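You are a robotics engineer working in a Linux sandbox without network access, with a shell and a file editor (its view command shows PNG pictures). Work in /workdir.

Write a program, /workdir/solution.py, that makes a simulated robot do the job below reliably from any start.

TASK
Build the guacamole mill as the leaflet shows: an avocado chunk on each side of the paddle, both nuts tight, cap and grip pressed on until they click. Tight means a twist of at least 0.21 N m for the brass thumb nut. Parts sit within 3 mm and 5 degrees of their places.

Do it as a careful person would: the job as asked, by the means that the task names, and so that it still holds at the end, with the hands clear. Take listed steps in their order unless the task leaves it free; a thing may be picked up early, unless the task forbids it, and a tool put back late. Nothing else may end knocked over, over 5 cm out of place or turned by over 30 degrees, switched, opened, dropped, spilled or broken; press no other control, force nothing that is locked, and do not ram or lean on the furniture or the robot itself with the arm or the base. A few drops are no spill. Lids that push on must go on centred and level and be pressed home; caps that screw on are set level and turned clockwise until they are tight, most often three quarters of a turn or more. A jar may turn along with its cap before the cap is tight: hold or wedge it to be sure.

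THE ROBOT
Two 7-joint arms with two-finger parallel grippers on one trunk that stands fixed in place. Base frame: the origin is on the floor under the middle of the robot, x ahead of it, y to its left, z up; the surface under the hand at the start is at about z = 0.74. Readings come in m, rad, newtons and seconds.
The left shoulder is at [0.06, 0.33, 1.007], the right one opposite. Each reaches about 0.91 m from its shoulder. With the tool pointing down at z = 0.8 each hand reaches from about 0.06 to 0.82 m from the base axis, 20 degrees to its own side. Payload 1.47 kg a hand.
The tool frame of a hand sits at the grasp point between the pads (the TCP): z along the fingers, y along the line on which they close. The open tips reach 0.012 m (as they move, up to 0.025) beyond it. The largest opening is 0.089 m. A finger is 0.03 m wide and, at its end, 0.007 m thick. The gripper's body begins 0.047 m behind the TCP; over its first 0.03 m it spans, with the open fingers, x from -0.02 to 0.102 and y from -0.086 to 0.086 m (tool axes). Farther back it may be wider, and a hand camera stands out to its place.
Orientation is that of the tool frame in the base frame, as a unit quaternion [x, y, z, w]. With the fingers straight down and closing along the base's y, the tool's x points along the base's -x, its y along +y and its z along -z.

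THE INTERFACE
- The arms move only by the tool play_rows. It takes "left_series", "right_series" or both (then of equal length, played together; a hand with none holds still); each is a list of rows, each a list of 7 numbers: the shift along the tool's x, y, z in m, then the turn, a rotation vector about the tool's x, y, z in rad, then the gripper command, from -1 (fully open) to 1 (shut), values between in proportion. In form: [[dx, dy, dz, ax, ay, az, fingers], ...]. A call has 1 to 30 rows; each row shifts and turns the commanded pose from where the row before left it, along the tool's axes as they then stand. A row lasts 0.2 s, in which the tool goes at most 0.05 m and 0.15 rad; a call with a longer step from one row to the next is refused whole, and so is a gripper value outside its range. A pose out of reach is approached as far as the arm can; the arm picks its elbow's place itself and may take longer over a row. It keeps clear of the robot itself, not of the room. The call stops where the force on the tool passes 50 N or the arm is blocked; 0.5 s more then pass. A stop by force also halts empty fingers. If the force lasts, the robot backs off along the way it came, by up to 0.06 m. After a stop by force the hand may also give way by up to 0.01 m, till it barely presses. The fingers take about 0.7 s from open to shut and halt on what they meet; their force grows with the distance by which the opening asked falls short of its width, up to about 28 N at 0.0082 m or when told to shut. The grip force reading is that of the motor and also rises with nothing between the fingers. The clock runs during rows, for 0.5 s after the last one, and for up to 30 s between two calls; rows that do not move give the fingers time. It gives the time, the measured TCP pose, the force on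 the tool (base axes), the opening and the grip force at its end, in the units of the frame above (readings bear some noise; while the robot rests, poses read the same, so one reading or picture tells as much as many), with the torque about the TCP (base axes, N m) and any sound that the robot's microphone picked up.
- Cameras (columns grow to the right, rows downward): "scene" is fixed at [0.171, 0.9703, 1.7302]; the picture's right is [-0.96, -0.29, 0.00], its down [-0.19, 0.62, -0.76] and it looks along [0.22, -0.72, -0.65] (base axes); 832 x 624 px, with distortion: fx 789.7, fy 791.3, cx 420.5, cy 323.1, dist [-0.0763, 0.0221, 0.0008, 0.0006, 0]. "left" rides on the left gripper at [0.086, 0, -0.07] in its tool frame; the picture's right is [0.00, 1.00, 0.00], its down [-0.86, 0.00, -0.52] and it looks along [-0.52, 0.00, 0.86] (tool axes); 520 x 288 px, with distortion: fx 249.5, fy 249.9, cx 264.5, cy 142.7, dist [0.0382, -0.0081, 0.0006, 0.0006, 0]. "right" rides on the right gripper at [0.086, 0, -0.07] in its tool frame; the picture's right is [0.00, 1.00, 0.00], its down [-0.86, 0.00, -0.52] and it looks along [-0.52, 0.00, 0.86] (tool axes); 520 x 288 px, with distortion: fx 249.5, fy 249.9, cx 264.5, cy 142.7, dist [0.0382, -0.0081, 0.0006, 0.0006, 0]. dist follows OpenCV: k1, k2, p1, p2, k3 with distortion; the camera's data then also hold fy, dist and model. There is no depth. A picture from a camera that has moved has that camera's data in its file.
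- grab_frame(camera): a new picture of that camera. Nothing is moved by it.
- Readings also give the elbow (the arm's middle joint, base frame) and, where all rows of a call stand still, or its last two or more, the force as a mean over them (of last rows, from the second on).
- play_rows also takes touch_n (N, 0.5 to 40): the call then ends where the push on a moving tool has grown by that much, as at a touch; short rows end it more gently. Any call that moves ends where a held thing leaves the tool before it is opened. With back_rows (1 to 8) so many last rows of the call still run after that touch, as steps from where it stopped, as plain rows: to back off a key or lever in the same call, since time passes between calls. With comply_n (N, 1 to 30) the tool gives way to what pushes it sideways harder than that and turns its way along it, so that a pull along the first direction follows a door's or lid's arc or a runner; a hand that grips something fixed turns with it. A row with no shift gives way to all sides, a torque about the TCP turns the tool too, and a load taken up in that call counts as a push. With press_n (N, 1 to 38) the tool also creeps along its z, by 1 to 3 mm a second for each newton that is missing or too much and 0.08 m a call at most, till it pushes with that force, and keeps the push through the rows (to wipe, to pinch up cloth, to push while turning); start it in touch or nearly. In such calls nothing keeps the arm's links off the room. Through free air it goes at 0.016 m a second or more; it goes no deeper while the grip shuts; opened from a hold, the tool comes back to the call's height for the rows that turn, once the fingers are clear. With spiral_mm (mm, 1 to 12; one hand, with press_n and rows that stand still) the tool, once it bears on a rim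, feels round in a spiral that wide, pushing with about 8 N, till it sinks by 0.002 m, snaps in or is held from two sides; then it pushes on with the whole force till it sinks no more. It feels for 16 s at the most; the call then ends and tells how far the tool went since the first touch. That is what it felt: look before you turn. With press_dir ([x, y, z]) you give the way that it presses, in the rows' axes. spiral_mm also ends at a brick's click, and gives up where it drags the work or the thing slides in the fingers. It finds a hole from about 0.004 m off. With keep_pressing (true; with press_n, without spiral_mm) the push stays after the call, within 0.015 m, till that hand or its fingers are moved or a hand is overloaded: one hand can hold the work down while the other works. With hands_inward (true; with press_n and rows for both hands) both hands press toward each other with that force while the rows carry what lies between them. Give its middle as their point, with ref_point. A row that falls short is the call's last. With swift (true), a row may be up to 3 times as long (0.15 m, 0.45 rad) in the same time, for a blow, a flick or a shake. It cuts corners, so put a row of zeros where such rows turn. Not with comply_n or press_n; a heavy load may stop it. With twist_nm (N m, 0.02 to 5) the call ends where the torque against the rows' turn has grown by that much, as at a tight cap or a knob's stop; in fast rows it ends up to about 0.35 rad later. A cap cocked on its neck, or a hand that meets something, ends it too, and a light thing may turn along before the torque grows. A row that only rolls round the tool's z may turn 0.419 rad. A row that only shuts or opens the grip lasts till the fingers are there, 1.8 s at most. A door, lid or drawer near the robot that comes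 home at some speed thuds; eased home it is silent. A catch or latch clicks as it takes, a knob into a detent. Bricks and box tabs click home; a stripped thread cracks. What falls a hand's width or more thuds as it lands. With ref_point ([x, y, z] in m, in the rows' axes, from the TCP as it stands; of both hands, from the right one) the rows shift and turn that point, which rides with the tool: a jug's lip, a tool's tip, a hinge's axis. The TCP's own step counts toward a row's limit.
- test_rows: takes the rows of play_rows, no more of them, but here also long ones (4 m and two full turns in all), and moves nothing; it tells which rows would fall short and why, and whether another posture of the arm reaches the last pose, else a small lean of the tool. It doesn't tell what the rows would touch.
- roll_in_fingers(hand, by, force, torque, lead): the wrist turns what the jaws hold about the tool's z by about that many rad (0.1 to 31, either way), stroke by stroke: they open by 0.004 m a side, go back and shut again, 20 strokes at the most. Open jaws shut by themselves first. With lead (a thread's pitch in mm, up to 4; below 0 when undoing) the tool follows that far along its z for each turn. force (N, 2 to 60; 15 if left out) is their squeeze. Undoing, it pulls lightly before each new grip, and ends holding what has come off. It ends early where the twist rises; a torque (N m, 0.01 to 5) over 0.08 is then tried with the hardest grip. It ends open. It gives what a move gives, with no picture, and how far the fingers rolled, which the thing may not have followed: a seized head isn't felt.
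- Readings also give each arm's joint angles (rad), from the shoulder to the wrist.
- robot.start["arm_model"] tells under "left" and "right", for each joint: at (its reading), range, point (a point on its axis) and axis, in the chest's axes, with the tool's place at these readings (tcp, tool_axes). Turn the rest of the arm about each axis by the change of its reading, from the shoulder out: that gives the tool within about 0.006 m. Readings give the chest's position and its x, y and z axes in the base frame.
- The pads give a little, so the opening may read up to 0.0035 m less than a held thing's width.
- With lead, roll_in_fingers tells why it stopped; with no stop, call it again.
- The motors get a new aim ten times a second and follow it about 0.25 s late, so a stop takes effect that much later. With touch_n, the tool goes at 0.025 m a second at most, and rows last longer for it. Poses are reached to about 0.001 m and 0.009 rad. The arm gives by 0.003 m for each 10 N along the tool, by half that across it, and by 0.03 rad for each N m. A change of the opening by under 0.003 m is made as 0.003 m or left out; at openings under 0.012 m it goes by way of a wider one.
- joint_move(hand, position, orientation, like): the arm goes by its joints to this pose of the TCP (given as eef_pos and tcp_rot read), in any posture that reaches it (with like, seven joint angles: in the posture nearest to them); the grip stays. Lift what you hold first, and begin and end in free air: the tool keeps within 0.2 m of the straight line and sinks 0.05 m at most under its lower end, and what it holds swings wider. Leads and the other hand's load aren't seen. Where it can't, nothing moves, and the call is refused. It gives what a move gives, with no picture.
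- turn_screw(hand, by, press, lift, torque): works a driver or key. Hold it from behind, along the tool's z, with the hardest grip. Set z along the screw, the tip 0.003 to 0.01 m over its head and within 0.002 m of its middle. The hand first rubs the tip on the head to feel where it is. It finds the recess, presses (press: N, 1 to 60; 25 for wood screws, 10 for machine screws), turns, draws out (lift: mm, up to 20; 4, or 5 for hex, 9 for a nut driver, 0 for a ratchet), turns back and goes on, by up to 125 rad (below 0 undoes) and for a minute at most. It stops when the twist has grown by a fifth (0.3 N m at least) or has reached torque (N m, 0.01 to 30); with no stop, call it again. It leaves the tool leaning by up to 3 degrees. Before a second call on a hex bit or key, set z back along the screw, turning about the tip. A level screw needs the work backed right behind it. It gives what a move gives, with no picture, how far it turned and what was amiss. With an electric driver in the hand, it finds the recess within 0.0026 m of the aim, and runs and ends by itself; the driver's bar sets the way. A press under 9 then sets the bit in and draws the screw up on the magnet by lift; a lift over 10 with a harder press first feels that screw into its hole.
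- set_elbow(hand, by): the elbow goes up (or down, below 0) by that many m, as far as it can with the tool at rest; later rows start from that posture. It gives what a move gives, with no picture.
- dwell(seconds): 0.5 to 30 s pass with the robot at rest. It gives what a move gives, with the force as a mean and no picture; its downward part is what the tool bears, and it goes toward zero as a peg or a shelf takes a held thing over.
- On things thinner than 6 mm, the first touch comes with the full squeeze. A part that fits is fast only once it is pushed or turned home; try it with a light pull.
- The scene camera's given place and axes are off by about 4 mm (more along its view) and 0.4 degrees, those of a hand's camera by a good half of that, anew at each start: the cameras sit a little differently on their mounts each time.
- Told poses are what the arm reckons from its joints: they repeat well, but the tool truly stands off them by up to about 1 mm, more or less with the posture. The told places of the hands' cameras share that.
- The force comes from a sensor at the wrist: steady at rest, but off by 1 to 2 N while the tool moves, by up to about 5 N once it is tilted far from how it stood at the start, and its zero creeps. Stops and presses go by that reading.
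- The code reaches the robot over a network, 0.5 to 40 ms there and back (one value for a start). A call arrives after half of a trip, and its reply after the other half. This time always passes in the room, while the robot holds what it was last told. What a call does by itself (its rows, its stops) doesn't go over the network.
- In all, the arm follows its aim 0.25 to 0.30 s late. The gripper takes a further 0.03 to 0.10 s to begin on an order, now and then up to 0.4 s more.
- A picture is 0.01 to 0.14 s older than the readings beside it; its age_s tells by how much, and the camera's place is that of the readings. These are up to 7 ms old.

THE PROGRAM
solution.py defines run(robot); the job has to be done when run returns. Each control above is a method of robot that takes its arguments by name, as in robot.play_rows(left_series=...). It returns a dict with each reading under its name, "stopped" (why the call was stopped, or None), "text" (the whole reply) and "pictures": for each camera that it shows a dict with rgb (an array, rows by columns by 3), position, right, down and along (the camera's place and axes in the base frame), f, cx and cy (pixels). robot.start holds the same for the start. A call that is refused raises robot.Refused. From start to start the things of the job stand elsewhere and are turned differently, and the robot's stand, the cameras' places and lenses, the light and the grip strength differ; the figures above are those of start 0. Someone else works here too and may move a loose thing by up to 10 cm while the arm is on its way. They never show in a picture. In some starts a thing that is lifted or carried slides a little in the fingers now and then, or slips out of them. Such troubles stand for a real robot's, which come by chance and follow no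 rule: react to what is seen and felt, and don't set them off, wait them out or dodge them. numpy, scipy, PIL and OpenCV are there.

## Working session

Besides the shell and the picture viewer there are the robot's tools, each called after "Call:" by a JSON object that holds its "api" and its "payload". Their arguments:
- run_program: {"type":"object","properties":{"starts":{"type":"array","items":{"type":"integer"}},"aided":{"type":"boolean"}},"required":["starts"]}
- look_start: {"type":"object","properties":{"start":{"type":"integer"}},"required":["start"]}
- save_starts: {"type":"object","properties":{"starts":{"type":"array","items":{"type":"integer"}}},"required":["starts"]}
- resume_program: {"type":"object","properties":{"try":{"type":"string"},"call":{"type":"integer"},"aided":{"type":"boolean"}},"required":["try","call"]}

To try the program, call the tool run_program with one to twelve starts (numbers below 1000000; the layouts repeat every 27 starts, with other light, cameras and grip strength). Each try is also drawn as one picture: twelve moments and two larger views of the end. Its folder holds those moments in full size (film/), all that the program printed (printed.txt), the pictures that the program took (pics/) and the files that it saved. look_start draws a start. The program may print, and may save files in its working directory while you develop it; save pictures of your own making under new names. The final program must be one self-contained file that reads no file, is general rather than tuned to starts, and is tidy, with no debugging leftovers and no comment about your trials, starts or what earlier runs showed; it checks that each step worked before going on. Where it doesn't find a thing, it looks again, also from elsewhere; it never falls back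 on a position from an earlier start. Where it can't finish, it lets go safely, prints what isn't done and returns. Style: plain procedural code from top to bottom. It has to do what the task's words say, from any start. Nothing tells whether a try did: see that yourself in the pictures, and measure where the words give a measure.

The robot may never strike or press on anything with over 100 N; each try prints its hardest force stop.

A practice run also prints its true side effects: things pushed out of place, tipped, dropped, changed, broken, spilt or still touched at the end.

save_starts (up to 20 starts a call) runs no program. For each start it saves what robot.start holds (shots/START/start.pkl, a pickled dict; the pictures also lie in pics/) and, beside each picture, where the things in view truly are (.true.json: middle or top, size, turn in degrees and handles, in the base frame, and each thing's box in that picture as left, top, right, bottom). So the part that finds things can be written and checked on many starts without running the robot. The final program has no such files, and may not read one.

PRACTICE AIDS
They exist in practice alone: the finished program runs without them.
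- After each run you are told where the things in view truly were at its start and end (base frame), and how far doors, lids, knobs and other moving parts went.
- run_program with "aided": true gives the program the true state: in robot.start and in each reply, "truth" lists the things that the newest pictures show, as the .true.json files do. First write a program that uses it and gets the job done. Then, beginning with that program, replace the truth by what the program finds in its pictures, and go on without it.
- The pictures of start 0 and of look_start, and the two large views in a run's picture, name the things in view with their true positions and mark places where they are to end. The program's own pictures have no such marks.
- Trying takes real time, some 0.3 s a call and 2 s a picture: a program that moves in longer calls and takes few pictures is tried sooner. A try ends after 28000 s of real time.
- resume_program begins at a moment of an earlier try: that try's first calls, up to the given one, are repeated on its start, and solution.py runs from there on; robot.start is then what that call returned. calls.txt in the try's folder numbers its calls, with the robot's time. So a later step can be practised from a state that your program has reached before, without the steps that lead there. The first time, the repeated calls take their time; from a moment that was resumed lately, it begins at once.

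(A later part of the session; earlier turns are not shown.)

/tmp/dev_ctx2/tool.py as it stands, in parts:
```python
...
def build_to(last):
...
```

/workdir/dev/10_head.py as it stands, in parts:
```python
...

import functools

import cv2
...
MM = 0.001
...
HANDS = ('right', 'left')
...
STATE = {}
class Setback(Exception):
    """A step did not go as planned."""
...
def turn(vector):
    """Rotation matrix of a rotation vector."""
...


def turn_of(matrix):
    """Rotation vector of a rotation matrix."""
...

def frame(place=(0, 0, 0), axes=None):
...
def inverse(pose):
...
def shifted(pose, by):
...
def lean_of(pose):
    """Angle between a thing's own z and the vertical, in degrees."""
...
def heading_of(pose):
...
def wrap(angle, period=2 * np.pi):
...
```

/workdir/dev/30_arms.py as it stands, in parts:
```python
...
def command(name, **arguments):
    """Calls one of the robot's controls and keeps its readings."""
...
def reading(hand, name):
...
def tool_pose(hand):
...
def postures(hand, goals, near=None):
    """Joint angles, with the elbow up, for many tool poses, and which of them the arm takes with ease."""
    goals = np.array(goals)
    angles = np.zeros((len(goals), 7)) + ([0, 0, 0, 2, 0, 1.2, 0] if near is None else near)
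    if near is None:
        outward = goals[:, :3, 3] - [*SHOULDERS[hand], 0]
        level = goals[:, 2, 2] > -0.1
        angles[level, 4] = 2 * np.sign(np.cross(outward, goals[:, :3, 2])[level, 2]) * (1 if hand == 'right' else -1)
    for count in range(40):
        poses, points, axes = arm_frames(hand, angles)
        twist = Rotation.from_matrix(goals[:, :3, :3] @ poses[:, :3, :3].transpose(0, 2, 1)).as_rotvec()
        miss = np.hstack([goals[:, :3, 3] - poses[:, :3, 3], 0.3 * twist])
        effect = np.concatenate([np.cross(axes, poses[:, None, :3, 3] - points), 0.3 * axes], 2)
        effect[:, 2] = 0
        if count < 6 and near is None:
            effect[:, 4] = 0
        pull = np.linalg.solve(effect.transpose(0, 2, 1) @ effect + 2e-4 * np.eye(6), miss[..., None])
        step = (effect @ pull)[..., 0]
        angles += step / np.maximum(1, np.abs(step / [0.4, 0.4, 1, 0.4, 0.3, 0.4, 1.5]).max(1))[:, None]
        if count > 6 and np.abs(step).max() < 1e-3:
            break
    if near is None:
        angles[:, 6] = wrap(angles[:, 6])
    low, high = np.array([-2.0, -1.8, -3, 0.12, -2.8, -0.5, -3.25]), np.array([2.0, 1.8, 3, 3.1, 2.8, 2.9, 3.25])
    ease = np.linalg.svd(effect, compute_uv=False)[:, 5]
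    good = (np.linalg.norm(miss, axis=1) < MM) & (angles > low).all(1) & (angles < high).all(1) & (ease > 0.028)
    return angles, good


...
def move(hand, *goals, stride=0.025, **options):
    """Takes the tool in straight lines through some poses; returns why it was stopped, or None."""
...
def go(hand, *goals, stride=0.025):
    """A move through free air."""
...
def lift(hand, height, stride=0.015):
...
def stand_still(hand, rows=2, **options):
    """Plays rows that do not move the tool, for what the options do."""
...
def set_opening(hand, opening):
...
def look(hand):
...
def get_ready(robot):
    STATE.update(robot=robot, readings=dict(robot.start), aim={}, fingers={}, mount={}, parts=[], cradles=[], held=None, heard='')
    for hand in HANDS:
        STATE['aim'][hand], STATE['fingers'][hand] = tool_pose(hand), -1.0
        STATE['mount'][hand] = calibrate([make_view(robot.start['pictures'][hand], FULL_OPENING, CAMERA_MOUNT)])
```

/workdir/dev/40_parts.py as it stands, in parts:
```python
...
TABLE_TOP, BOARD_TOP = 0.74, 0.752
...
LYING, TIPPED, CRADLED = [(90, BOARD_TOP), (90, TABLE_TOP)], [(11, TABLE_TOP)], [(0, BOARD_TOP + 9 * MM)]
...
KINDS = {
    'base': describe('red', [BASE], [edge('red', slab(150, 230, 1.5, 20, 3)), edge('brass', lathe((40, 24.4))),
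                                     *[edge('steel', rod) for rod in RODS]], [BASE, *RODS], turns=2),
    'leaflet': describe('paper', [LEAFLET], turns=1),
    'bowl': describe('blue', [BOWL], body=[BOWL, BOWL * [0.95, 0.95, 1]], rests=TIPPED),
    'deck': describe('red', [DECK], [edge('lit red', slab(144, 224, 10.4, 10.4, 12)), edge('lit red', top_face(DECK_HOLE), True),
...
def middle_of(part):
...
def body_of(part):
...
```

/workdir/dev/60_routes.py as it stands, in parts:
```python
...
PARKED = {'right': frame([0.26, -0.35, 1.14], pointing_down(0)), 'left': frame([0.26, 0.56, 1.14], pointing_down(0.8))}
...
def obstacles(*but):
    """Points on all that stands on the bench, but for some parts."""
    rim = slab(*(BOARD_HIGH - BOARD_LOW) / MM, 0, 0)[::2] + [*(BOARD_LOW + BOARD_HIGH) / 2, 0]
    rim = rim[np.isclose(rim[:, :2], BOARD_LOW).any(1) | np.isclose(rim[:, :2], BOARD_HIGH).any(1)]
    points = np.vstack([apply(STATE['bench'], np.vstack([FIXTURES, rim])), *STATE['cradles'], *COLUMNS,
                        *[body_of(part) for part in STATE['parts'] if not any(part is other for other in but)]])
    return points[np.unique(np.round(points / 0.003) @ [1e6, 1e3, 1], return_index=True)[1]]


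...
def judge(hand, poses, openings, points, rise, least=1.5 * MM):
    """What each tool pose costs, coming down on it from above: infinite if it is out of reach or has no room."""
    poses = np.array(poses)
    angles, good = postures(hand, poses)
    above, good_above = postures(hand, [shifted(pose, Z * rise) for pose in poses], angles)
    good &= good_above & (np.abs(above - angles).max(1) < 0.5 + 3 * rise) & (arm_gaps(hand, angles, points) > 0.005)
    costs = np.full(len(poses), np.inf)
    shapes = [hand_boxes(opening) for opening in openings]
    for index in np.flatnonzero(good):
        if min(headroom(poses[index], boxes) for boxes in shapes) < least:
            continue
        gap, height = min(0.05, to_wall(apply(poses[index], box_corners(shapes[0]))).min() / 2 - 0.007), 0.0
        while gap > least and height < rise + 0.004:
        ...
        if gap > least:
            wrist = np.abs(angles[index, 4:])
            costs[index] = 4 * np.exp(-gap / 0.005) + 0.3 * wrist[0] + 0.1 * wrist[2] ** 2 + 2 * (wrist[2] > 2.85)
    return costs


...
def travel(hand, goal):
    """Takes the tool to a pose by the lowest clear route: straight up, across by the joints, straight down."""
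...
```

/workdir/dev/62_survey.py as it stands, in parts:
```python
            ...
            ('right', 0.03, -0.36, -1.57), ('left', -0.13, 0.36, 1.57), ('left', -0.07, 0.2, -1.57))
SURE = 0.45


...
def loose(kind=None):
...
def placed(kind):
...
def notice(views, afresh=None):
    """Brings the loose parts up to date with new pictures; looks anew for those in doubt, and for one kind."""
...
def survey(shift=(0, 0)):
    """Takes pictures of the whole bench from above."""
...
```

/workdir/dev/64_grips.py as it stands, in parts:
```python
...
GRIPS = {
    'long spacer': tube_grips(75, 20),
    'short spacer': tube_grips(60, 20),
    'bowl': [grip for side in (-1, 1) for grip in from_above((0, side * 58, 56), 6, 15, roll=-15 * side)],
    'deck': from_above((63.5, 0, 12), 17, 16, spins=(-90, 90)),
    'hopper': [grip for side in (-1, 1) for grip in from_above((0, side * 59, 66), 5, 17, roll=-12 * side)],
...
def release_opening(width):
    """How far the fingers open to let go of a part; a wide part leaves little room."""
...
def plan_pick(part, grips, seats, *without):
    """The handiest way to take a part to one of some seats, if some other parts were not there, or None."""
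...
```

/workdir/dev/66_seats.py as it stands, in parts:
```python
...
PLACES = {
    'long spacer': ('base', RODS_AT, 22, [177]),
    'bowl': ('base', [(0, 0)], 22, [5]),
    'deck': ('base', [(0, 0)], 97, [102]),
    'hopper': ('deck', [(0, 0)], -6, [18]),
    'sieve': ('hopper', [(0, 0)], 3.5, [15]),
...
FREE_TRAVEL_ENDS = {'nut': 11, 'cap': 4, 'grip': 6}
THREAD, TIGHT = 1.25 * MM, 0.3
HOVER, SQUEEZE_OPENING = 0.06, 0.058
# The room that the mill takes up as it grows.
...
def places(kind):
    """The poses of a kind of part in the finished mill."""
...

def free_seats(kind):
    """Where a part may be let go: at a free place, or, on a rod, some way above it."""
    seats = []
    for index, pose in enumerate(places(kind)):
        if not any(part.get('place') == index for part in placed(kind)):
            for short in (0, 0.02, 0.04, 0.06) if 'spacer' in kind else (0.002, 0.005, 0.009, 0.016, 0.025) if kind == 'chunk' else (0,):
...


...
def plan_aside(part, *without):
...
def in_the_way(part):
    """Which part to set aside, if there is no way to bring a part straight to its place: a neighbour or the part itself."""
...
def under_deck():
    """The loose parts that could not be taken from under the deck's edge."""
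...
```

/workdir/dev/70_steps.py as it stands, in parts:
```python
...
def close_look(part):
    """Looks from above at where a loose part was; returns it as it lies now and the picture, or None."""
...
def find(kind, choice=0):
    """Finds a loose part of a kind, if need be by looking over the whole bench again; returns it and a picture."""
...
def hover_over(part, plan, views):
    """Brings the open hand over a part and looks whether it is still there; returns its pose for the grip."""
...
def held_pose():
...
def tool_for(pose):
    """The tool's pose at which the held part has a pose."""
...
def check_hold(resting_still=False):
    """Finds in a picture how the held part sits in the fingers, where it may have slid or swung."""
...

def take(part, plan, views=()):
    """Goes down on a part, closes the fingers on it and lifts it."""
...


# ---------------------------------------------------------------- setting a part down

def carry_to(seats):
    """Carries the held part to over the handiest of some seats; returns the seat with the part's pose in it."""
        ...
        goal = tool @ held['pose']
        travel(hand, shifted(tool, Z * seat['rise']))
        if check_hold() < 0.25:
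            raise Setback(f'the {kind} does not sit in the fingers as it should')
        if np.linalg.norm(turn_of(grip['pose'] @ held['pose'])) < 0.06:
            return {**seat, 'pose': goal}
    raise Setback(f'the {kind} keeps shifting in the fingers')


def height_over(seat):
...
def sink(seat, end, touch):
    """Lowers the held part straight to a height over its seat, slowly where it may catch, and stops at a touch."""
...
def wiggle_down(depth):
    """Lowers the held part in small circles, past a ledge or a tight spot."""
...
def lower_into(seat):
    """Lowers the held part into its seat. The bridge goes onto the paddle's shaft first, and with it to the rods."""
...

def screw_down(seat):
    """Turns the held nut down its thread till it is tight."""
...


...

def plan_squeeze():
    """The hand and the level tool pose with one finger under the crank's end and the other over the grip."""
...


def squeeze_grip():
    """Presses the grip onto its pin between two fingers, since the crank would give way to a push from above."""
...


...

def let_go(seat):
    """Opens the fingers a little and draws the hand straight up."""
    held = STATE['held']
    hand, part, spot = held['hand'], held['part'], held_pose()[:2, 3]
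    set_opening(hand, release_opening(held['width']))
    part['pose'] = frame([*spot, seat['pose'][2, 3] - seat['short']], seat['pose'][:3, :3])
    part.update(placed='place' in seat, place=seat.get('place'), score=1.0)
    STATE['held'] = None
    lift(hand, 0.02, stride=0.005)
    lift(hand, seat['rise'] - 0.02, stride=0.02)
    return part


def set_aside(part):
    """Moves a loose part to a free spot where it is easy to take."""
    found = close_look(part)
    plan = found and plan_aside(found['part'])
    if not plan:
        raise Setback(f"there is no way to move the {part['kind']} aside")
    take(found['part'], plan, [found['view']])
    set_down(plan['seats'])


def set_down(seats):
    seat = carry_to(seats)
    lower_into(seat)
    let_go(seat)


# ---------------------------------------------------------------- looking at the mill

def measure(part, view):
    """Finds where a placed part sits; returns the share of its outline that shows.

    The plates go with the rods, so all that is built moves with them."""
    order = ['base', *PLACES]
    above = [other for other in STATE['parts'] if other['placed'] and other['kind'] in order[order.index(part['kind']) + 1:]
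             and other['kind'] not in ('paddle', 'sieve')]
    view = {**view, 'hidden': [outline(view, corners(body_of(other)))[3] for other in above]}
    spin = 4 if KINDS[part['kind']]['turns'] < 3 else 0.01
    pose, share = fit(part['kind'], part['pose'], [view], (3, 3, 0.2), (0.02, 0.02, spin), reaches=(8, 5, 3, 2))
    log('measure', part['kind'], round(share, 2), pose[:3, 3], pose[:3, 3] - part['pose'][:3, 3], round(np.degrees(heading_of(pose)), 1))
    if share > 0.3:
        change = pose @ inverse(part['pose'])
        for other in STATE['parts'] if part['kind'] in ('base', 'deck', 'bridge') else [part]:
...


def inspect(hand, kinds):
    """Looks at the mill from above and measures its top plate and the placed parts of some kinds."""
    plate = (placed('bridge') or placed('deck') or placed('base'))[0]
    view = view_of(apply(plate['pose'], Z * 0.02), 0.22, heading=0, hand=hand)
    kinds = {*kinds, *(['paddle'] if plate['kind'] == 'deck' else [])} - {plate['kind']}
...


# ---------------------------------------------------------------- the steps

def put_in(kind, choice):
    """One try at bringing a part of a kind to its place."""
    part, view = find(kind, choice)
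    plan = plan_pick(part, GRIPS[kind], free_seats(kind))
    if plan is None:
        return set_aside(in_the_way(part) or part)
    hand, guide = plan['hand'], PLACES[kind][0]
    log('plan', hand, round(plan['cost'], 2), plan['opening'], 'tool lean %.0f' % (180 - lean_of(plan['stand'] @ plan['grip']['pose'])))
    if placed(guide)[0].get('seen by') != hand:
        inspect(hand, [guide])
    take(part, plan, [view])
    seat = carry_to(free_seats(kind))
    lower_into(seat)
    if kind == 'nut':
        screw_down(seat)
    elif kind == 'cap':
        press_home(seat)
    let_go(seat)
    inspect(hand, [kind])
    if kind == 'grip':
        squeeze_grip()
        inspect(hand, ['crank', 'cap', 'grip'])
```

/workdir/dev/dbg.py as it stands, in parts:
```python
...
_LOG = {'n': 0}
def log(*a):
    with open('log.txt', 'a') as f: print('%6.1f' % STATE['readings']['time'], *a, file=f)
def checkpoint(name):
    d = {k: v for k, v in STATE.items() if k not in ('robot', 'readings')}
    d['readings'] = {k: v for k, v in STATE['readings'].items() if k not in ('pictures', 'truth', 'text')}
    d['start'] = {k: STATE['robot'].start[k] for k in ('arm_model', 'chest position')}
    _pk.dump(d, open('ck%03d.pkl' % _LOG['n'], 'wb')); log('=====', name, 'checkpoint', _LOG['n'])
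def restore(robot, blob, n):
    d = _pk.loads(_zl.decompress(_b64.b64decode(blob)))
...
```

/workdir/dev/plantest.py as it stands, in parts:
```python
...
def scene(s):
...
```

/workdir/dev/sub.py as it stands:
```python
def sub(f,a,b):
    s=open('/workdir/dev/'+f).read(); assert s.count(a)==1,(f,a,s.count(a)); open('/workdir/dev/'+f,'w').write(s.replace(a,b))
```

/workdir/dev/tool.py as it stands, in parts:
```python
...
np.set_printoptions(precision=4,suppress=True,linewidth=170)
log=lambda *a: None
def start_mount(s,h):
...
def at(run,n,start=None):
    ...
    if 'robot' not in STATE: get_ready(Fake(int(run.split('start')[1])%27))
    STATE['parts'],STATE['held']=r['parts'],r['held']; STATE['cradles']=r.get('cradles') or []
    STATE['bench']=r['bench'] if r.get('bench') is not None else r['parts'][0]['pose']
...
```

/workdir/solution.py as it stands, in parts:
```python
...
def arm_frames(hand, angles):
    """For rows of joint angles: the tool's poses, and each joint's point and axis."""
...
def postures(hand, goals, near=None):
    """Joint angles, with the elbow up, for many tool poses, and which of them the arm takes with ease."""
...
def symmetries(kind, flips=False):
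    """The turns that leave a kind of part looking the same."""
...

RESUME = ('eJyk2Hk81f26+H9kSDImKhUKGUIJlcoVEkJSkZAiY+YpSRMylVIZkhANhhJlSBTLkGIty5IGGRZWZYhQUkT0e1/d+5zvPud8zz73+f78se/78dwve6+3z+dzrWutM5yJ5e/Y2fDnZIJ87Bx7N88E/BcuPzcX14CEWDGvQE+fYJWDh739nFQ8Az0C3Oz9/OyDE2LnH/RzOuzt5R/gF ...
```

```bash
cd /workdir; python3 - <<'E'
s=open('dev/70_steps.py').read()
a=s.index("def take(part, plan, views=()):"); b=s.index("# ---------------------------------------------------------------- setting a part down")
s=s[:a]+'''def seize(part, plan, views=()):
    """Goes down on a part and closes the fingers on it."""
    hand, grip, kind = plan['hand'], plan['grip'], part['kind']
    stand = hover_over(part, plan, views)
    goal, STATE['grip'] = stand @ grip['pose'], grip
    go(hand, shifted(goal, Z * min(0.045, STATE['aim'][hand][2, 3] - goal[2, 3])), stride=0.01)
    stopped = move(hand, shifted(goal, Z * 0.02), stride=0.004, touch_n=4) or move(hand, goal, stride=0.003, touch_n=4)
    if stopped and tool_pose(hand)[2, 3] > goal[2, 3] + 2 * MM:
        raise Setback(f'the fingers met something on their way to the {kind}')
    set_opening(hand, grip['width'] - SOFT_SQUEEZE if kind == 'chunk' else 0)
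    width = float(reading(hand, 'width'))
    if abs(width - grip['width']) > 4.5 * MM or width < 0.7 * MM:
        set_opening(hand, plan['opening'])
        raise Setback(f'the fingers did not close on the {kind} as they should')
    miss = inverse(tool_pose(hand)) @ goal
    origin = {'pose': stand, 'short': 0, 'catches': [], 'rise': HOVER, **({'place': part['place']} if part['placed'] else {})}
    STATE['held'] = {'hand': hand, 'part': part, 'width': grip['width'], 'from': origin, 'seat': origin,
                     'pose': frame(miss[:3, 3] * [1, 0, 1], turn(turn_of(miss) * Y)) @ inverse(grip['pose'])}
    if CRADLED[0] in KINDS[kind]['rests'] and BOARD_TOP + 6 * MM < stand[2, 3] < BOARD_TOP + 12 * MM:
        STATE['cradles'][kind] = body_of(part)[KINDS[kind]['body'][:, 2] < 7 * MM]
    part['placed'] = False


def take(part, plan, views=()):
    """Seizes a part and lifts it."""
    seize(part, plan, views)
    check_hold(resting_still=True)
    lift(plan['hand'], 0.012, stride=0.004)
    lift(plan['hand'], HOVER - 0.012)


def is_held():
    """Whether the fingers still bear on what they took."""
    hand, width = STATE['held']['hand'], STATE['held']['width']
    return reading(hand, 'width') > max(width - 6 * MM, 0.5 * MM) and reading(hand, 'gripper_force') > 1


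def check_still_held():
    if not is_held():
        raise Setback(f"the {STATE['held']['part']['kind']} has left the fingers")


'''+s[b:]
a=s.index("def screw_down(seat):"); b=s.index("def plan_squeeze():")
squeeze=s[b:s.index("def squeeze_grip():")]
s=s[:a]+'''def let_go(seat):
    """Opens the fingers a little and draws the hand straight up."""
    held = STATE['held']
    hand, part, pose = held['hand'], held['part'], held_pose()
    felt = is_held() and not seat['short']
    set_opening(hand, release_opening(held['width']))
    unscrewed = np.clip(height_over(seat), 0, THREAD_LENGTH) if part['kind'] == 'nut' and 'place' in seat else 0
    part['pose'] = frame([*pose[:2, 3], seat['pose'][2, 3] - seat['short'] + unscrewed], seat['pose'][:3, :3])
    part.update(placed='place' in seat, place=seat.get('place'), score=1.0, hand=hand, felt=felt, home=False)
    STATE.update(held=None, grip=None)
    lift(hand, 0.02, stride=0.005)
    lift(hand, max(seat['rise'] - 0.02, 0.001), stride=0.02)


def set_aside(part):
    """Moves a loose part to a free spot where it is easy to take."""
    found = close_look(part)
    plan = found and plan_aside(found['part'])
    if not plan:
        raise Setback(f"there is no way to move the {part['kind']} aside")
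    log('aside', part['kind'], plan['hand'], round(plan['cost'], 2), plan['opening'])
    take(found['part'], plan, [found['view']])
    seat = carry_to(plan['seats'])
    lower_into(seat)
    let_go(seat)


def draw_out():
    """Raises the held part out of the seat for which it was meant, with a wiggle where it binds."""
    hand, seat = STATE['held']['hand'], STATE['held']['seat']
    for _ in range(5):
        rest = seat['rise'] - height_over(seat)
        if rest < 2 * MM or not move(hand, shifted(STATE['aim'][hand], Z * rest), stride=0.004, touch_n=6):
            return
        wiggle_down(-0.006)


def put_back():
    """Returns the held part to where it was taken."""
    held = STATE['held']
    hand, seat = held['hand'], held['from']
    draw_out()
    check_hold()
    STATE['cradles'].pop(held['part']['kind'], None)
    travel(hand, tool_for(shifted(seat['pose'], Z * HOVER)))
    go(hand, tool_for(shifted(seat['pose'], Z * 0.025)), stride=0.008)
    sink(seat, -MM, touch=4)
    let_go(seat)


# ---------------------------------------------------------------- making parts fast

def clicked():
    return 'snap' in STATE['heard'] or 'click' in STATE['heard']


def roll(hand, turns, pitch):
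    """Turns the nut between the fingers; returns whether the twist has risen to that of a tight nut."""
    stopped = command('roll_in_fingers', hand=hand, by=float(turns * 2 * np.pi), force=20, torque=TIGHT, lead=pitch / MM)['stopped']
    STATE['aim'][hand] = tool_pose(hand)
    return 'twist' in (stopped or '')


def screw_down(seat):
    """Turns the held nut down its thread till it is tight; one that binds early is backed off and started anew."""
    hand, backed_off = STATE['held']['hand'], False
    for _ in range(8):
        turns = height_over(seat) / THREAD
        tight = roll(hand, np.clip(turns + 0.3, 1.5, 4.9), THREAD if turns > 0.5 else 0.01 * THREAD)
        log('screwed', round(height_over(seat), 4))
        peek(hand)
        if tight and (height_over(seat) < 2.5 * MM or backed_off):
            return
        if tight:
            backed_off = True
            roll(hand, -1, -THREAD)
    raise Setback('the nut does not get tight')


def press_home():
    """Presses the held cap down till it clicks."""
    hand = STATE['held']['hand']
    for force in (13, 20, 30):
        if not clicked():
            stand_still(hand, 3, press_n=force, press_dir=(-tool_pose(hand)[2, :3]).tolist())
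    if not clicked():
        raise Setback('the cap does not click')


def fasten(seat):
    """Screws down the held nut or presses on the held cap."""
    part = STATE['held']['part']
    if part['kind'] == 'nut':
        screw_down(seat)
    elif part['kind'] == 'cap':
        press_home()
    part['fast'] = part['kind'] in ('nut', 'cap')


'''+squeeze+'''def squeeze_grip(part):
    """Presses the grip onto its pin between two fingers, since the crank would give way to a push from above."""
    hand, goal = plan_squeeze()
    travel(hand, goal @ frame(-Z * 0.05))
    set_opening(hand, SQUEEZE_OPENING)
    go(hand, goal @ frame(-Z * 0.027), stride=0.008)
    go(hand, shifted(STATE['aim'][hand], Z * (goal[2, 3] - tool_pose(hand)[2, 3])))
    STATE['heard'], width = '', 0.0
    if not move(hand, STATE['aim'][hand] @ frame(Z * 0.027), stride=0.003, touch_n=2.5):
        peek(hand)
        set_opening(hand, 0)
        stand_still(hand, 3)
        width = reading(hand, 'width')
        peek(hand)
        set_opening(hand, SQUEEZE_OPENING)
    go(hand, STATE['aim'][hand] @ frame(-Z * 0.05), stride=0.005)
    part['fast'] = clicked()
    if not part['fast']:
        raise Setback('the grip does not click')


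'''+s[s.index("# ---------------------------------------------------------------- looking at the mill"):s.index("# ---------------------------------------------------------------- the steps")]
s=s.replace("""        travel(hand, shifted(tool, Z * seat['rise']))
        if check_hold() < 0.25:""","""        travel(hand, shifted(tool, Z * seat['rise']))
        held['seat'] = {**seat, 'pose': goal}
        check_still_held()
        if check_hold() < 0.25:""").replace("            return {**seat, 'pose': goal}\n","            return held['seat']\n")
s=s.replace("""    STATE['heard'], width = '', 0.0
""","""    STATE['heard'] = ''
""").replace("""        width = reading(hand, 'width')
        peek(hand)""","""        peek(hand)""")
open('dev/70_steps.py','w').write(s.rstrip()+'\n')
open('dev/75_job.py','w').write('''

# ---------------------------------------------------------------- the steps

def put_in(kind, choice):
    """Brings a loose part of a kind to its place, or first makes that possible."""
    part, view = find(kind, choice)
    plan = plan_pick(part, GRIPS[kind], free_seats(kind))
    if plan is None:
        return set_aside(in_the_way(part) or part)
    log('plan', plan['hand'], round(plan['cost'], 2), plan['opening'], 'tool lean %.0f' % (180 - lean_of(plan['stand'] @ plan['grip']['pose'])))
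    guide = PLACES[kind][0]
    if placed(guide)[0].get('seen by') != plan['hand']:
        inspect(plan['hand'], [guide])
    take(part, plan, [view])
    install(carry_to(free_seats(kind)))


def install(seat):
    STATE['heard'] = ''
    lower_into(seat)
    fasten(seat)
    let_go(seat)


def put_right(part):
    """Takes hold of a part in the mill again: a nut or the cap to make it fast, another to set it down better."""
    kind = part['kind']
    seats = [seat for seat in free_seats(kind, part) if seat['place'] == part['place']]
    plan = plan_pick(part, GRIPS[kind], seats)
    part['mended'] = part.get('mended', 0) + 1
    if plan is None:
        raise Setback(f'there is no way to take hold of the {kind} again')
    if kind in ('nut', 'cap'):
        seize(part, plan)
        STATE['heard'], STATE['held']['seat'] = '', seats[0]
        fasten(seats[0])
        let_go(seats[0])
    else:
        take(part, plan)
        install(carry_to(seats))


def is_astray(part):
    """Whether a part that nothing guides into its place sits too far off it."""
    place = places(part['kind'])[part['place']]
    turned = abs(wrap(heading_of(part['pose']) - heading_of(place), np.pi)) * (KINDS[part['kind']]['turns'] < 3)
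    off = np.linalg.norm(part['pose'][:2, 3] - place[:2, 3])
    log('off', part['kind'], round(off, 4), round(np.degrees(turned), 1))
    return part['kind'] in ('bowl', 'chunk') and (off > 2.8 * MM or turned > np.radians(4.5))


def lies_elsewhere(part):
    """Looks over the bench for a part that does not show in its place."""
    kind, count = part['kind'], len(loose(part['kind']))
    forget(part)
    notice(survey(), afresh=kind)
    if sum(other['score'] > SURE for other in loose(kind)) > count:
        return True
    STATE['parts'] = [other for other in STATE['parts'] if other['placed'] or other['score'] > SURE] + [part]
    return False


def review(part):
    """Looks at a part that was let go in the mill, and does what it still needs."""
    kind = part['kind']
    inspect(part['hand'], [kind])
    if part['score'] < SEEN and not (part['felt'] or part.get('fast')):
        inspect(part['hand'], [kind], heading=np.pi / 2)
        if part['score'] < SEEN and lies_elsewhere(part):
            return
    if kind == 'grip' and not part.get('fast'):
        squeeze_grip(part)
    elif kind in ('nut', 'cap') and not part.get('fast') or is_astray(part) and part.get('mended', 0) < 2:
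        put_right(part)
    else:
        part['home'] = True


def advance(kind, choice):
    """Does the next thing that the step for a kind of part needs."""
    waiting = [part for part in placed(kind) if not part['home']]
    if waiting:
        review(waiting[0])
    elif kind == 'deck' and under_deck():
        set_aside(under_deck()[0])
    else:
        put_in(kind, choice)


def forget(part):
    STATE['parts'] = [other for other in STATE['parts'] if other is not part]


def recover():
    """After a setback: returns what a hand still holds, gives up what it has lost, and doubts the mill's place."""
    held = STATE['held']
    if STATE['grip']:
        STATE['grip']['cost'] += 1
    for part in STATE['parts']:
        part.pop('seen by', None)
    if held and is_held():
        put_back()
    elif held:
        seat = held['seat']
        off = held_pose()[:3, 3] - seat['pose'][:3, 3]
        if 'place' in seat and np.linalg.norm(off[:2]) < 5 * MM and off[2] < max([0.012, *seat['catches']]):
            let_go(seat)
        else:
            forget(held['part'])
    STATE.update(held=None, grip=None)


def undone():
    """The kinds of parts that are not yet all home, in the leaflet's order."""
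    if 'pop' in STATE['heard']:
        STATE['heard'] = ''
        for part in placed('cap'):
            part.update(fast=False, home=False)
    return [kind for kind in PLACES if sum(part['home'] for part in placed(kind)) < KINDS[kind]['count']]


def attempt(action, *arguments):
    """Does something; returns whether it went without a setback."""
    try:
        action(*arguments)
        return True
    except Setback as setback:
        print(f'Setback: {setback}.')
        log('SETBACK', setback)
        peek('right'), peek('left')
        return False


def run(robot):
    get_ready(robot)
    log(resume(robot))
    tries, setbacks = collections.Counter(), collections.Counter()
    ready = 'bench' in STATE or attempt(take_stock)
    while ready and undone():
        kind = undone()[0]
        tries[kind] += 1
        if tries[kind] > 20 or setbacks[kind] > 6:
            break
        log(checkpoint(kind))
        if STATE['held'] or not attempt(advance, kind, setbacks[kind]):
            setbacks[kind] += 1
            attempt(recover)
    if STATE['held']:
        attempt(recover)
    for hand in HANDS if ready else ():
        attempt(travel, hand, PARKED[hand])
    print(f"Not done: {', '.join(undone())}." if undone() else 'The mill is built.')
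''')
exec(open('dev/sub.py').read())
sub('10_head.py',"import functools\n","import collections\nimport functools\n")
sub('30_arms.py',"parts=[], cradles=[], held=None, heard='')","parts=[], cradles={},\n                 held=None, grip=None, heard='')")
sub('60_routes.py',"*STATE['cradles'], ","*STATE['cradles'].values(), ")
sub('66_seats.py','''def free_seats(kind):
    """Where a part may be let go: at a free place, or, on a rod, some way above it."""''','''def free_seats(kind, but=None):
    """Where a part may be let go: at a place that no other has taken, or, where it can slide home, some way above it."""''')
sub('66_seats.py',"if not any(part.get('place') == index for part in placed(kind)):","if not any(part['place'] == index and part is not but for part in placed(kind)):")
sub('66_seats.py',"THREAD, TIGHT = 1.25 * MM, 0.3\n","THREAD, THREAD_LENGTH, TIGHT = 1.25 * MM, 8.5 * MM, 0.3\nSOFT_SQUEEZE = 1.6 * MM\n")
sub('62_survey.py',"SURE = 0.45\n","SURE, SEEN = 0.45, 0.3\n")
sub('70_steps.py',"    if share > 0.3:\n        change","    if share > SEEN:\n        change")
sub('70_steps.py',"def inspect(hand, kinds):","def inspect(hand, kinds, heading=0):")
sub('70_steps.py',"0.22, heading=0, hand=hand)","0.22, heading, hand)")
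sub('dbg.py',"""def restore(robot, blob, n):""","""def peek(hand):
    look(hand)
def resume(robot):
    if RESUME: restore(robot, *RESUME)
    return 'begin'
def restore(robot, blob, n):""")
sub('dbg.py',"""def checkpoint(name):
""","""def checkpoint(name):
    if 'tag' not in _LOG:
        for p in STATE['parts']: log(p['kind'], '%.2f' % p['score'], middle_of(p), '%.0f' % lean_of(p['pose']))
    _LOG['tag'] = name
""")
sub('dbg.py',"log('=====', name, 'checkpoint', _LOG['n'])","return '===== %s checkpoint %d real %d' % (name, _LOG['n'], _tm.time() % 100000)")
sub('tool.py',"r.get('cradles') or []","r.get('cradles') or {}")
E
grep -n "heard\|gripper_force" dev/30_arms.py; grep -h -A4 'hover chunk' runs/01[4-7]*/log.txt | cut -c1-150 | head -12; grep -h 'play.* w 0.00' runs/01[3-7]*/log.txt | cut -c1-150 | head -5
```

```text
12:    STATE['heard'] += reply.get('heard') or ''
147:                 held=None, grip=None, heard='')
 421.2 hover chunk 0.89 [ 0.0003 -0.0002 -0.0002] 0
 422.2 #269 play r  [ 0.2901 -0.3516  0.8341] F [0.4, 0.0, 0.0] T [0.03, 0.05, 0.0] w 0.0539 0.1  
 424.2 #270 play r {'touch_n': 4} [ 0.2904 -0.3515  0.8092] F [0.3, 0.0, 0.0] T [0.02, 0.05, 0.01] w 0.0539 0.0  
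 426.1 #271 play r {'touch_n': 4} [ 0.29   -0.3513  0.7888] F [0.5, 0.1, 0.0] T [0.02, 0.07, 0.01] w 0.0539 0.0  
 427.1 #272 play r  [ 0.2899 -0.3512  0.7889] F [0.2, 0.0, 0.5] T [0.02, 0.05, 0.0] w 0.0411 0.6  
--
 455.1 hover chunk 0.88 [ 0.     -0.      0.0001] 0
 456.1 #296 play r  [ 0.3606 -0.3519  0.8344] F [0.3, 0.1, 0.1] T [0.0, 0.05, 0.01] w 0.0645 0.1  
 458.0 #297 play r {'touch_n': 4} [ 0.3603 -0.3522  0.8085] F [0.2, -0.1, 0.0] T [0.03, 0.04, 0.0] w 0.0645 0.1  
 460.0 #298 play r {'touch_n': 4} [ 0.3601 -0.3522  0.7885] F [0.2, 0.0, 0.1] T [0.03, 0.03, -0.01] w 0.0645 0.1  
 461.2 #299 play r  [ 0.3599 -0.3523  0.7892] F [0.2, 0.0, -0.1] T [0.03, 0.03, -0.01] w 0.0411 1.6  
 207.0 #118 play r  [ 0.5407 -0.2236  0.8158] F [0.5, -0.9, 3.8] T [-0.26, -0.27, -0.02] w 0.0077 27.9  
 187.3 #115 play r  [ 0.6539 -0.3633  0.8159] F [-1.0, 1.4, 3.6] T [0.51, -0.08, 0.05] w 0.0068 28.1  
 142.5 #87 play r  [ 0.6067 -0.2622  0.8149] F [-0.6, -1.7, 4.1] T [-0.48, 0.16, -0.06] w 0.0063 27.8  
 197.4 #116 play r  [ 0.5119 -0.3194  0.8138] F [-0.5, -1.5, 3.1] T [-0.34, 0.29, -0.03] w 0.0079 28.4  
 197.6 #117 play r  [ 0.5112 -0.3164  0.8144] F [0.2, -0.1, -0.2] T [0.09, 0.03, -0.02] w 0.0068 27.1  
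```

```bash
cd /workdir; cat > /tmp/e.py <<'E'
exec(open('dev/sub.py').read())
sub('75_job.py',"    log(resume(robot))\n","")
sub('75_job.py',"'bench' in STATE or attempt(take_stock)","attempt(take_stock)")
sub('75_job.py',"        peek('right'), peek('left')\n","        peek('right')\n        peek('left')\n")
sub('dbg.py',"""def resume(robot):
    if RESUME: restore(robot, *RESUME)
    return 'begin'
""","""_get_ready, _take_stock = get_ready, take_stock
def get_ready(robot):
    restore(robot, *RESUME) if RESUME else _get_ready(robot)
def take_stock():
    if not RESUME: _take_stock()
""")
sub('66_seats.py',"SOFT_SQUEEZE = 1.6 * MM","SOFT_SQUEEZE = 2 * MM")
sub('70_steps.py',"'gripper_force') > 1\n","'gripper_force') > 0.4\n")
sub('tool.py',"log=lambda *a: None","log=peek=lambda *a: None")
E
python3 /tmp/e.py; cat > dev/build.sh <<'E'
#!/bin/bash
# usage: [CK=runs/x/ckNNN.pkl] build.sh [extra files...]   (no extras = final build)
cd /workdir; cat dev/[1-7][0-9]_*.py "$@" > solution.py
if [ $# -gt 0 ]; then python3 - <<P >> solution.py
import base64,zlib
ck="$CK"
print('\nRESUME =', (base64.b64encode(zlib.compress(open(ck,'rb').read())).decode(), int(ck[-7:-4])) if ck else None)
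P
else python3 - <<'P'
import re
s=''.join(l for l in open('solution.py') if not re.match(r'\s*(log|peek)\(',l))
open('solution.py','w').write(re.sub(r'\n{4,}','\n\n\n',s))
P
fi
python3 -m py_compile solution.py && wc -l solution.py; python3 -m pyflakes solution.py 2>/dev/null
E
dev/build.sh dev/dbg.py; cat > /tmp/a.py <<'E'
exec(open('/workdir/dev/plantest.py').read().split("if __name__")[0])
scene(18); build_to('nut')
for h in HANDS:
  for pl in places('nut'):
    g=GRIPS['nut'][0]['pose']
    for rise in (0,0.019,0.024,0.034):
        P=[shifted(pl@one@g,Z*rise) for one in symmetries('nut')[::6]]
        a,good=postures(h,P)
        poses,points,axes=arm_frames(h,a); e=np.concatenate([np.cross(axes,poses[:,None,:3,3]-points),0.3*axes],2); e[:,2]=0
        print(h,pl[:3,3],rise,good[0],a[0].round(2),np.linalg.svd(e,compute_uv=False)[0,5].round(3),np.linalg.norm(poses[0,:3,3]-P[0][:3,3]).round(4))
E
python3 /tmp/a.py; (python3 dev/plantest.py 18 0 7 17 > /tmp/p1.txt 2>&1 &) ; sleep 200; cat /tmp/p1.txt
```

```text
1841 solution.py
right [ 0.655 -0.192  0.935] 0 True [0.23 0.49 0.   1.39 0.   1.26 0.23] 0.086 0.0
right [ 0.655 -0.192  0.935] 0.019 True [0.23 0.49 0.   1.34 0.   1.31 0.23] 0.083 0.0
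right [ 0.655 -0.192  0.935] 0.024 True [0.23 0.49 0.   1.33 0.   1.32 0.23] 0.082 0.0
right [ 0.655 -0.192  0.935] 0.034 True [0.23 0.49 0.   1.3  0.   1.35 0.23] 0.08 0.0
right [ 0.655 -0.008  0.935] 0 True [0.5  0.83 0.   0.84 0.   1.47 0.5 ] 0.041 0.0
right [ 0.655 -0.008  0.935] 0.019 True [0.5  0.86 0.   0.73 0.   1.55 0.5 ] 0.032 0.0
right [ 0.655 -0.008  0.935] 0.024 True [0.5  0.87 0.   0.7  0.   1.57 0.5 ] 0.029 0.0
right [ 0.655 -0.008  0.935] 0.034 False [0.5  0.91 0.   0.61 0.   1.63 0.5 ] 0.021 0.0
left [ 0.655 -0.192  0.935] 0 False [ 0.72  0.98  0.    0.65 -0.    1.45  0.72] 0.024 0.0847
left [ 0.655 -0.192  0.935] 0.019 False [ 0.72  0.97  0.    0.64 -0.    1.48  0.72] 0.023 0.0892
left [ 0.655 -0.192  0.935] 0.024 False [ 0.72  0.96  0.    0.63 -0.    1.49  0.72] 0.023 0.0904
left [ 0.655 -0.192  0.935] 0.034 False [ 0.72  0.95  0.    0.63 -0.    1.5   0.72] 0.022 0.093
left [ 0.655 -0.008  0.935] 0 True [ 0.52  0.9   0.    0.71 -0.    1.53  0.52] 0.03 0.0
left [ 0.655 -0.008  0.935] 0.019 False [ 0.52  0.97  0.    0.54 -0.    1.63  0.52] 0.014 0.0
left [ 0.655 -0.008  0.935] 0.024 False [ 0.52  1.03  0.    0.42 -0.    1.7   0.52] 0.002 0.0001
left [ 0.655 -0.008  0.935] 0.034 False [ 0.52  1.02  0.    0.4  -0.    1.71  0.52] 0.0 0.0021
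18 73s  long s>[-209  -49] lon:r1.3 long s>[-209  -49] lon:r2.8 bow:r0.9 dec:l3.5 hop:l0.8 sie:r3.6 pad:r0.4 chu:r6.4 chu:r10.6 sho:r2.4 sho:r4.4 bridge>[-99 200] bri:r1.9 nut:r2.1 nut>[-159 -229] nut>[ -39 -219] nut:NOPLAN cra:r0.9
0 39s  lon:r1.3 lon:r4.2 bow:r0.9 dec:r2.1 hop:l0.8 sie:r3.6 pad:r0.5 chu:r5.8 chu:r6.5 sho:r1.0 sho:r2.7 bridge>[-39 230] bri:r1.9 nut:r2.2 cra:r1.0
7 39s  lon:r1.3 lon:r2.8 bow:r0.9 dec:l1.2 hop:l0.8 sie:l2.6 pad:r0.5 chu:r6.4 chu:r7.9 sho:r1.0 sho:r2.4 bridge>[-99 190] bri:r1.9 nut:r2.0 cra:r0.9
17 45s  lon:r1.3 lon:r2.8 bow:r0.9 dec:l1.2 hop:l0.8 sie:l2.6 pad:r0.5 chu:r6.4 chu:r7.9 sho:r1.0 sho:r4.7 bridge>[ -39 -219] bri:r0.8 nut:r2.0 cra:r0.9
```

```bash
cd /workdir; cat > /tmp/e.py <<'E'
exec(open('dev/sub.py').read())
sub('30_arms.py',"""    good = (np.linalg.norm(miss, axis=1) < MM) & (angles > low).all(1) & (angles < high).all(1) & (ease > 0.028)
    return angles, good""","""    good = (np.linalg.norm(miss, axis=1) < MM) & (angles > low).all(1) & (angles < high).all(1)
    return angles, good & (ease > np.where(angles[:, 3] < 0.8, 0.018, 0.028))""")
sub('60_routes.py',"""            wrist = np.abs(angles[index, 4:])
            costs[index] = 4 * np.exp(-gap / 0.005) + 0.3 * wrist[0] + 0.1 * wrist[2] ** 2 + 2 * (wrist[2] > 2.85)""","""            wrist, stretched = np.abs(angles[index, 4:]), above[index, 3] < 0.72
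            costs[index] = 4 * np.exp(-gap / 0.005) + 0.3 * wrist[0] + 0.1 * wrist[2] ** 2 + 2 * (wrist[2] > 2.85) + 3 * stretched""")
E
python3 /tmp/e.py; dev/build.sh dev/dbg.py; (python3 dev/plantest.py 18 3 11 14 1 2 4 5 8 9 10 12 13 15 16 19 20 21 22 23 24 25 26 > /tmp/p1.txt 2>&1 &) ; sleep 75; cat /tmp/p1.txt
```

```text
1841 solution.py
```

Call:
{"api": "run_program", "payload": {"starts": [72,57,65,68], "aided": true}}

```text
start 72: the program ran to its end; ended at 289 s after 63 calls; force stops 0; side effects: none; picture: runs/023_start72/film.png
truly, at the start (base frame, m): mill base middle [0.655, -0.1, 0.852], turned -90.0 degrees; little blue bowl middle [0.682, -0.32, 0.78], turned -90.0 degrees; long spacer middle [0.806, -0.417, 0.749], turned 90.0 degrees; short spacer middle [0.595, -0.565, 0.749], turned -175.0 degrees; long spacer middle [0.804, -0.449, 0.749], turned -96.0 degrees; short spacer middle [0.74, -0.529, 0.782], turned -84.0 degrees; hopper deck middle [0.674, 0.19, 0.767], turned -90.0 degrees; steel hopper middle [0.522, 0.269, 0.785], turned 3.0 degrees; sieve disc middle [0.504, 0.104, 0.761], turned -90.0 degrees; mashing paddle middle [0.573, -0.446, 0.816], turned -90.0 degrees; peeled avocado chunk middle [0.563, -0.301, 0.766], turned -90.0 degrees; peeled avocado chunk middle [0.493, -0.301, 0.766], turned -90.0 degrees; bearing bridge middle [0.535, -0.101, 0.768], turned -90.0 degrees; black crank middle [0.47, -0.032, 0.777], turned -90.0 degrees; brass thumb nut middle [0.498, -0.42, 0.759], turned 90.0 degrees; brass thumb nut middle [0.482, -0.51, 0.759], turned 149.0 degrees
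truly, at the end (base frame, m): mill base middle [0.655, -0.1, 0.852], turned -90.0 degrees; hopper deck middle [0.674, 0.19, 0.767], turned -90.0 degrees; steel hopper middle [0.522, 0.269, 0.785], turned 3.0 degrees; sieve disc middle [0.504, 0.104, 0.761], turned -90.0 degrees; peeled avocado chunk middle [0.563, -0.301, 0.766], turned -90.0 degrees; peeled avocado chunk middle [0.493, -0.301, 0.766], turned -90.0 degrees; bearing bridge middle [0.535, -0.101, 0.768], turned -90.0 degrees; black crank middle [0.47, -0.032, 0.777], turned -90.0 degrees; brass shaft cap middle [0.49, -0.225, 0.761], turned -25.0 degrees; green crank grip middle [0.445, -0.18, 0.764], turned 21.0 degrees
Setback: there is no way to move the long spacer aside.
Setback: there is no way to move the long spacer aside.
Setback: there is no way to move the long spacer aside.
Setback: there is no way to move the long spacer aside.
Setback: there is no way to move the long spacer aside.
Setback: there is no way to move the long spacer aside.
Setback: there is no way to move the long spacer aside.
Not done: long spacer, bowl, deck, hopper, sieve, paddle, chunk, short spacer, bridge, nut, crank, cap, grip.

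start 57: the program ran to its end; ended at 785 s after 557 calls; force stops 0; side effects: none; picture: runs/023_start57/film.png
truly, at the start (base frame, m): mill base middle [0.565, -0.05, 0.852], turned -90.0 degrees; little blue bowl middle [0.699, -0.348, 0.774], turned -82.0 degrees; long spacer middle [0.681, -0.235, 0.777], turned 132.0 degrees; short spacer middle [0.466, -0.468, 0.782], turned -174.0 degrees; long spacer middle [0.397, -0.519, 0.749], turned -1.0 degrees; short spacer middle [0.609, -0.528, 0.749], turned -176.0 degrees; hopper deck middle [0.585, 0.24, 0.767], turned -90.0 degrees; steel hopper middle [0.426, 0.369, 0.785], turned -5.0 degrees; sieve disc middle [0.373, 0.156, 0.761], turned 152.0 degrees; mashing paddle middle [0.48, -0.395, 0.816], turned -90.0 degrees; peeled avocado chunk middle [0.472, -0.25, 0.766], turned -90.0 degrees; peeled avocado chunk middle [0.402, -0.25, 0.766], turned -90.0 degrees; bearing bridge middle [0.445, -0.05, 0.768], turned -90.0 degrees; black crank middle [0.38, 0.019, 0.777], turned -90.0 degrees; brass thumb nut middle [0.343, -0.45, 0.759], turned 127.0 degrees; brass thumb nut middle [0.382, -0.333, 0.759], turned -168.0 degrees
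truly, at the end (base frame, m): mill base middle [0.565, -0.05, 0.852], turned -90.0 degrees; bearing bridge middle [0.445, -0.05, 0.768], turned -90.0 degrees; black crank middle [0.38, 0.019, 0.777], turned -90.0 degrees; brass thumb nut middle [0.343, -0.45, 0.759], turned 127.0 degrees; brass thumb nut middle [0.382, -0.333, 0.759], turned -168.0 degrees; brass shaft cap middle [0.347, -0.065, 0.761], turned -33.0 degrees; green crank grip middle [0.407, -0.153, 0.764], turned -15.0 degrees
Setback: the robot refused a call: it found no way there; nothing moved.
Setback: the robot refused a call: it found no way there; nothing moved.
Setback: the robot refused a call: it found no way there; nothing moved.
Setback: the robot refused a call: it found no way there; nothing moved.
Setback: the robot refused a call: it found no way there; nothing moved.
Setback: the robot refused a call: it found no way there; nothing moved.
Setback: no clear route for the right hand.
Not done: short spacer, bridge, nut, crank, cap, grip.

start 65: the program ran to its end; ended at 1629 s after 902 calls; force stops 0; side effects: none; picture: runs/023_start65/film.png
truly, at the start (base frame, m): mill base middle [0.508, -0.06, 0.852], turned -90.0 degrees; little blue bowl middle [0.532, -0.28, 0.78], turned -90.0 degrees; long spacer middle [0.562, -0.39, 0.789], turned -90.0 degrees; short spacer middle [0.369, -0.316, 0.782], turned 116.0 degrees; long spacer middle [0.285, -0.364, 0.789], turned 60.0 degrees; short spacer middle [0.591, -0.489, 0.782], turned -24.0 degrees; hopper deck middle [0.528, 0.23, 0.767], turned -90.0 degrees; steel hopper middle [0.317, 0.379, 0.781], turned 97.0 degrees; sieve disc middle [0.342, 0.172, 0.761], turned -77.0 degrees; mashing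 paddle middle [0.422, -0.405, 0.816], turned -90.0 degrees; peeled avocado chunk middle [0.414, -0.26, 0.766], turned -90.0 degrees; peeled avocado chunk middle [0.344, -0.259, 0.766], turned -90.0 degrees; bearing bridge middle [0.388, -0.059, 0.768], turned -90.0 degrees; black crank middle [0.323, 0.01, 0.777], turned -90.0 degrees; brass thumb nut middle [0.475, -0.487, 0.759], turned 145.0 degrees; brass thumb nut middle [0.619, -0.41, 0.754], turned 65.0 degrees
truly, at the end (base frame, m): mill base middle [0.509, -0.06, 0.852], turned -89.0 degrees; little blue bowl middle [0.511, -0.06, 0.802], turned -24.0 degrees; long spacer middle [0.508, 0.032, 0.811], turned 111.0 degrees; short spacer middle [0.51, -0.152, 0.891], turned -1.0 degrees; hopper deck middle [0.51, -0.061, 0.855], turned -89.0 degrees; bearing bridge middle [0.509, -0.061, 0.928], turned 91.0 degrees; brass thumb nut middle [0.51, -0.152, 0.942], turned 16.0 degrees
Setback: there is no way to take hold of the chunk again.
Setback: the crank does not go into its place.
Setback: the robot refused a call: it found no way there; nothing moved.
Setback: the grip does not click.
Setback: the grip does not click.
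Setback: the grip does not click.
Setback: the grip does not click.
Setback: the grip does not click.
Setback: the grip does not click.
Not done: grip.

start 68: the program ran to its end; ended at 1325 s after 782 calls; force stops 0; side effects: none; picture: runs/023_start68/film.png
truly, at the start (base frame, m): mill base middle [0.515, -0.1, 0.852], turned -90.0 degrees; little blue bowl middle [0.569, -0.298, 0.78], turned -88.0 degrees; long spacer middle [0.611, -0.406, 0.789], turned -79.0 degrees; short spacer middle [0.574, -0.521, 0.782], turned -28.0 degrees; long spacer middle [0.672, -0.449, 0.749], turned 90.0 degrees; short spacer middle [0.399, -0.525, 0.782], turned -21.0 degrees; hopper deck middle [0.535, 0.19, 0.767], turned -90.0 degrees; steel hopper middle [0.34, 0.278, 0.785], turned -106.0 degrees; sieve disc middle [0.31, 0.098, 0.761], turned -26.0 degrees; mashing paddle middle [0.43, -0.445, 0.816], turned -90.0 degrees; peeled avocado chunk middle [0.421, -0.3, 0.766], turned -90.0 degrees; peeled avocado chunk middle [0.351, -0.3, 0.766], turned -90.0 degrees; bearing bridge middle [0.395, -0.1, 0.768], turned -90.0 degrees; black crank middle [0.33, -0.031, 0.777], turned -90.0 degrees; brass thumb nut middle [0.305, -0.445, 0.759], turned -15.0 degrees; brass thumb nut middle [0.481, -0.544, 0.754], turned -175.0 degrees
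truly, at the end (base frame, m): mill base middle [0.512, -0.1, 0.852], turned -89.0 degrees; little blue bowl middle [0.511, -0.1, 0.802], turned 0.0 degrees; short spacer middle [0.513, -0.192, 0.891], turned 40.0 degrees; short spacer middle [0.512, -0.009, 0.891], turned 57.0 degrees; hopper deck middle [0.513, -0.1, 0.855], turned -89.0 degrees; steel hopper middle [0.513, -0.1, 0.876], turned -120.0 degrees; sieve disc middle [0.514, -0.1, 0.856], turned -23.0 degrees; mashing paddle middle [0.513, -0.1, 0.914], turned -89.0 degrees; peeled avocado chunk middle [0.486, -0.102, 0.864], turned 91.0 degrees; peeled avocado chunk middle [0.542, -0.099, 0.864], turned -89.0 degrees; bearing bridge middle [0.512, -0.101, 0.928], turned 91.0 degrees; black crank middle [0.33, -0.031, 0.777], turned -90.0 degrees; brass thumb nut middle [0.512, -0.008, 0.942], turned 135.0 degrees; brass thumb nut middle [0.513, -0.192, 0.942], turned 128.0 degrees; brass shaft cap middle [0.328, -0.097, 0.761], turned -176.0 degrees; green crank grip middle [0.331, -0.164, 0.764], turned -16.0 degrees
Setback: the robot refused a call: it found no way there; nothing moved.
Setback: the robot refused a call: it found no way there; nothing moved.
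Setback: the right hand was stopped (right hand): the held thing left the tool; the commanded pose is now the measured one.
Setback: the bridge does not go into its place.
Setback: the nut does not get tight.
Setback: the fingers did not close on the nut as they should.
Setback: the fingers did not close on the nut as they should.
Setback: the fingers did not close on the nut as they should.
Setback: the fingers did not close on the nut as they should.
Setback: the fingers did not close on the nut as they should.
Setback: the fingers did not close on the nut as they should.
Not done: nut, crank, cap, grip.
```

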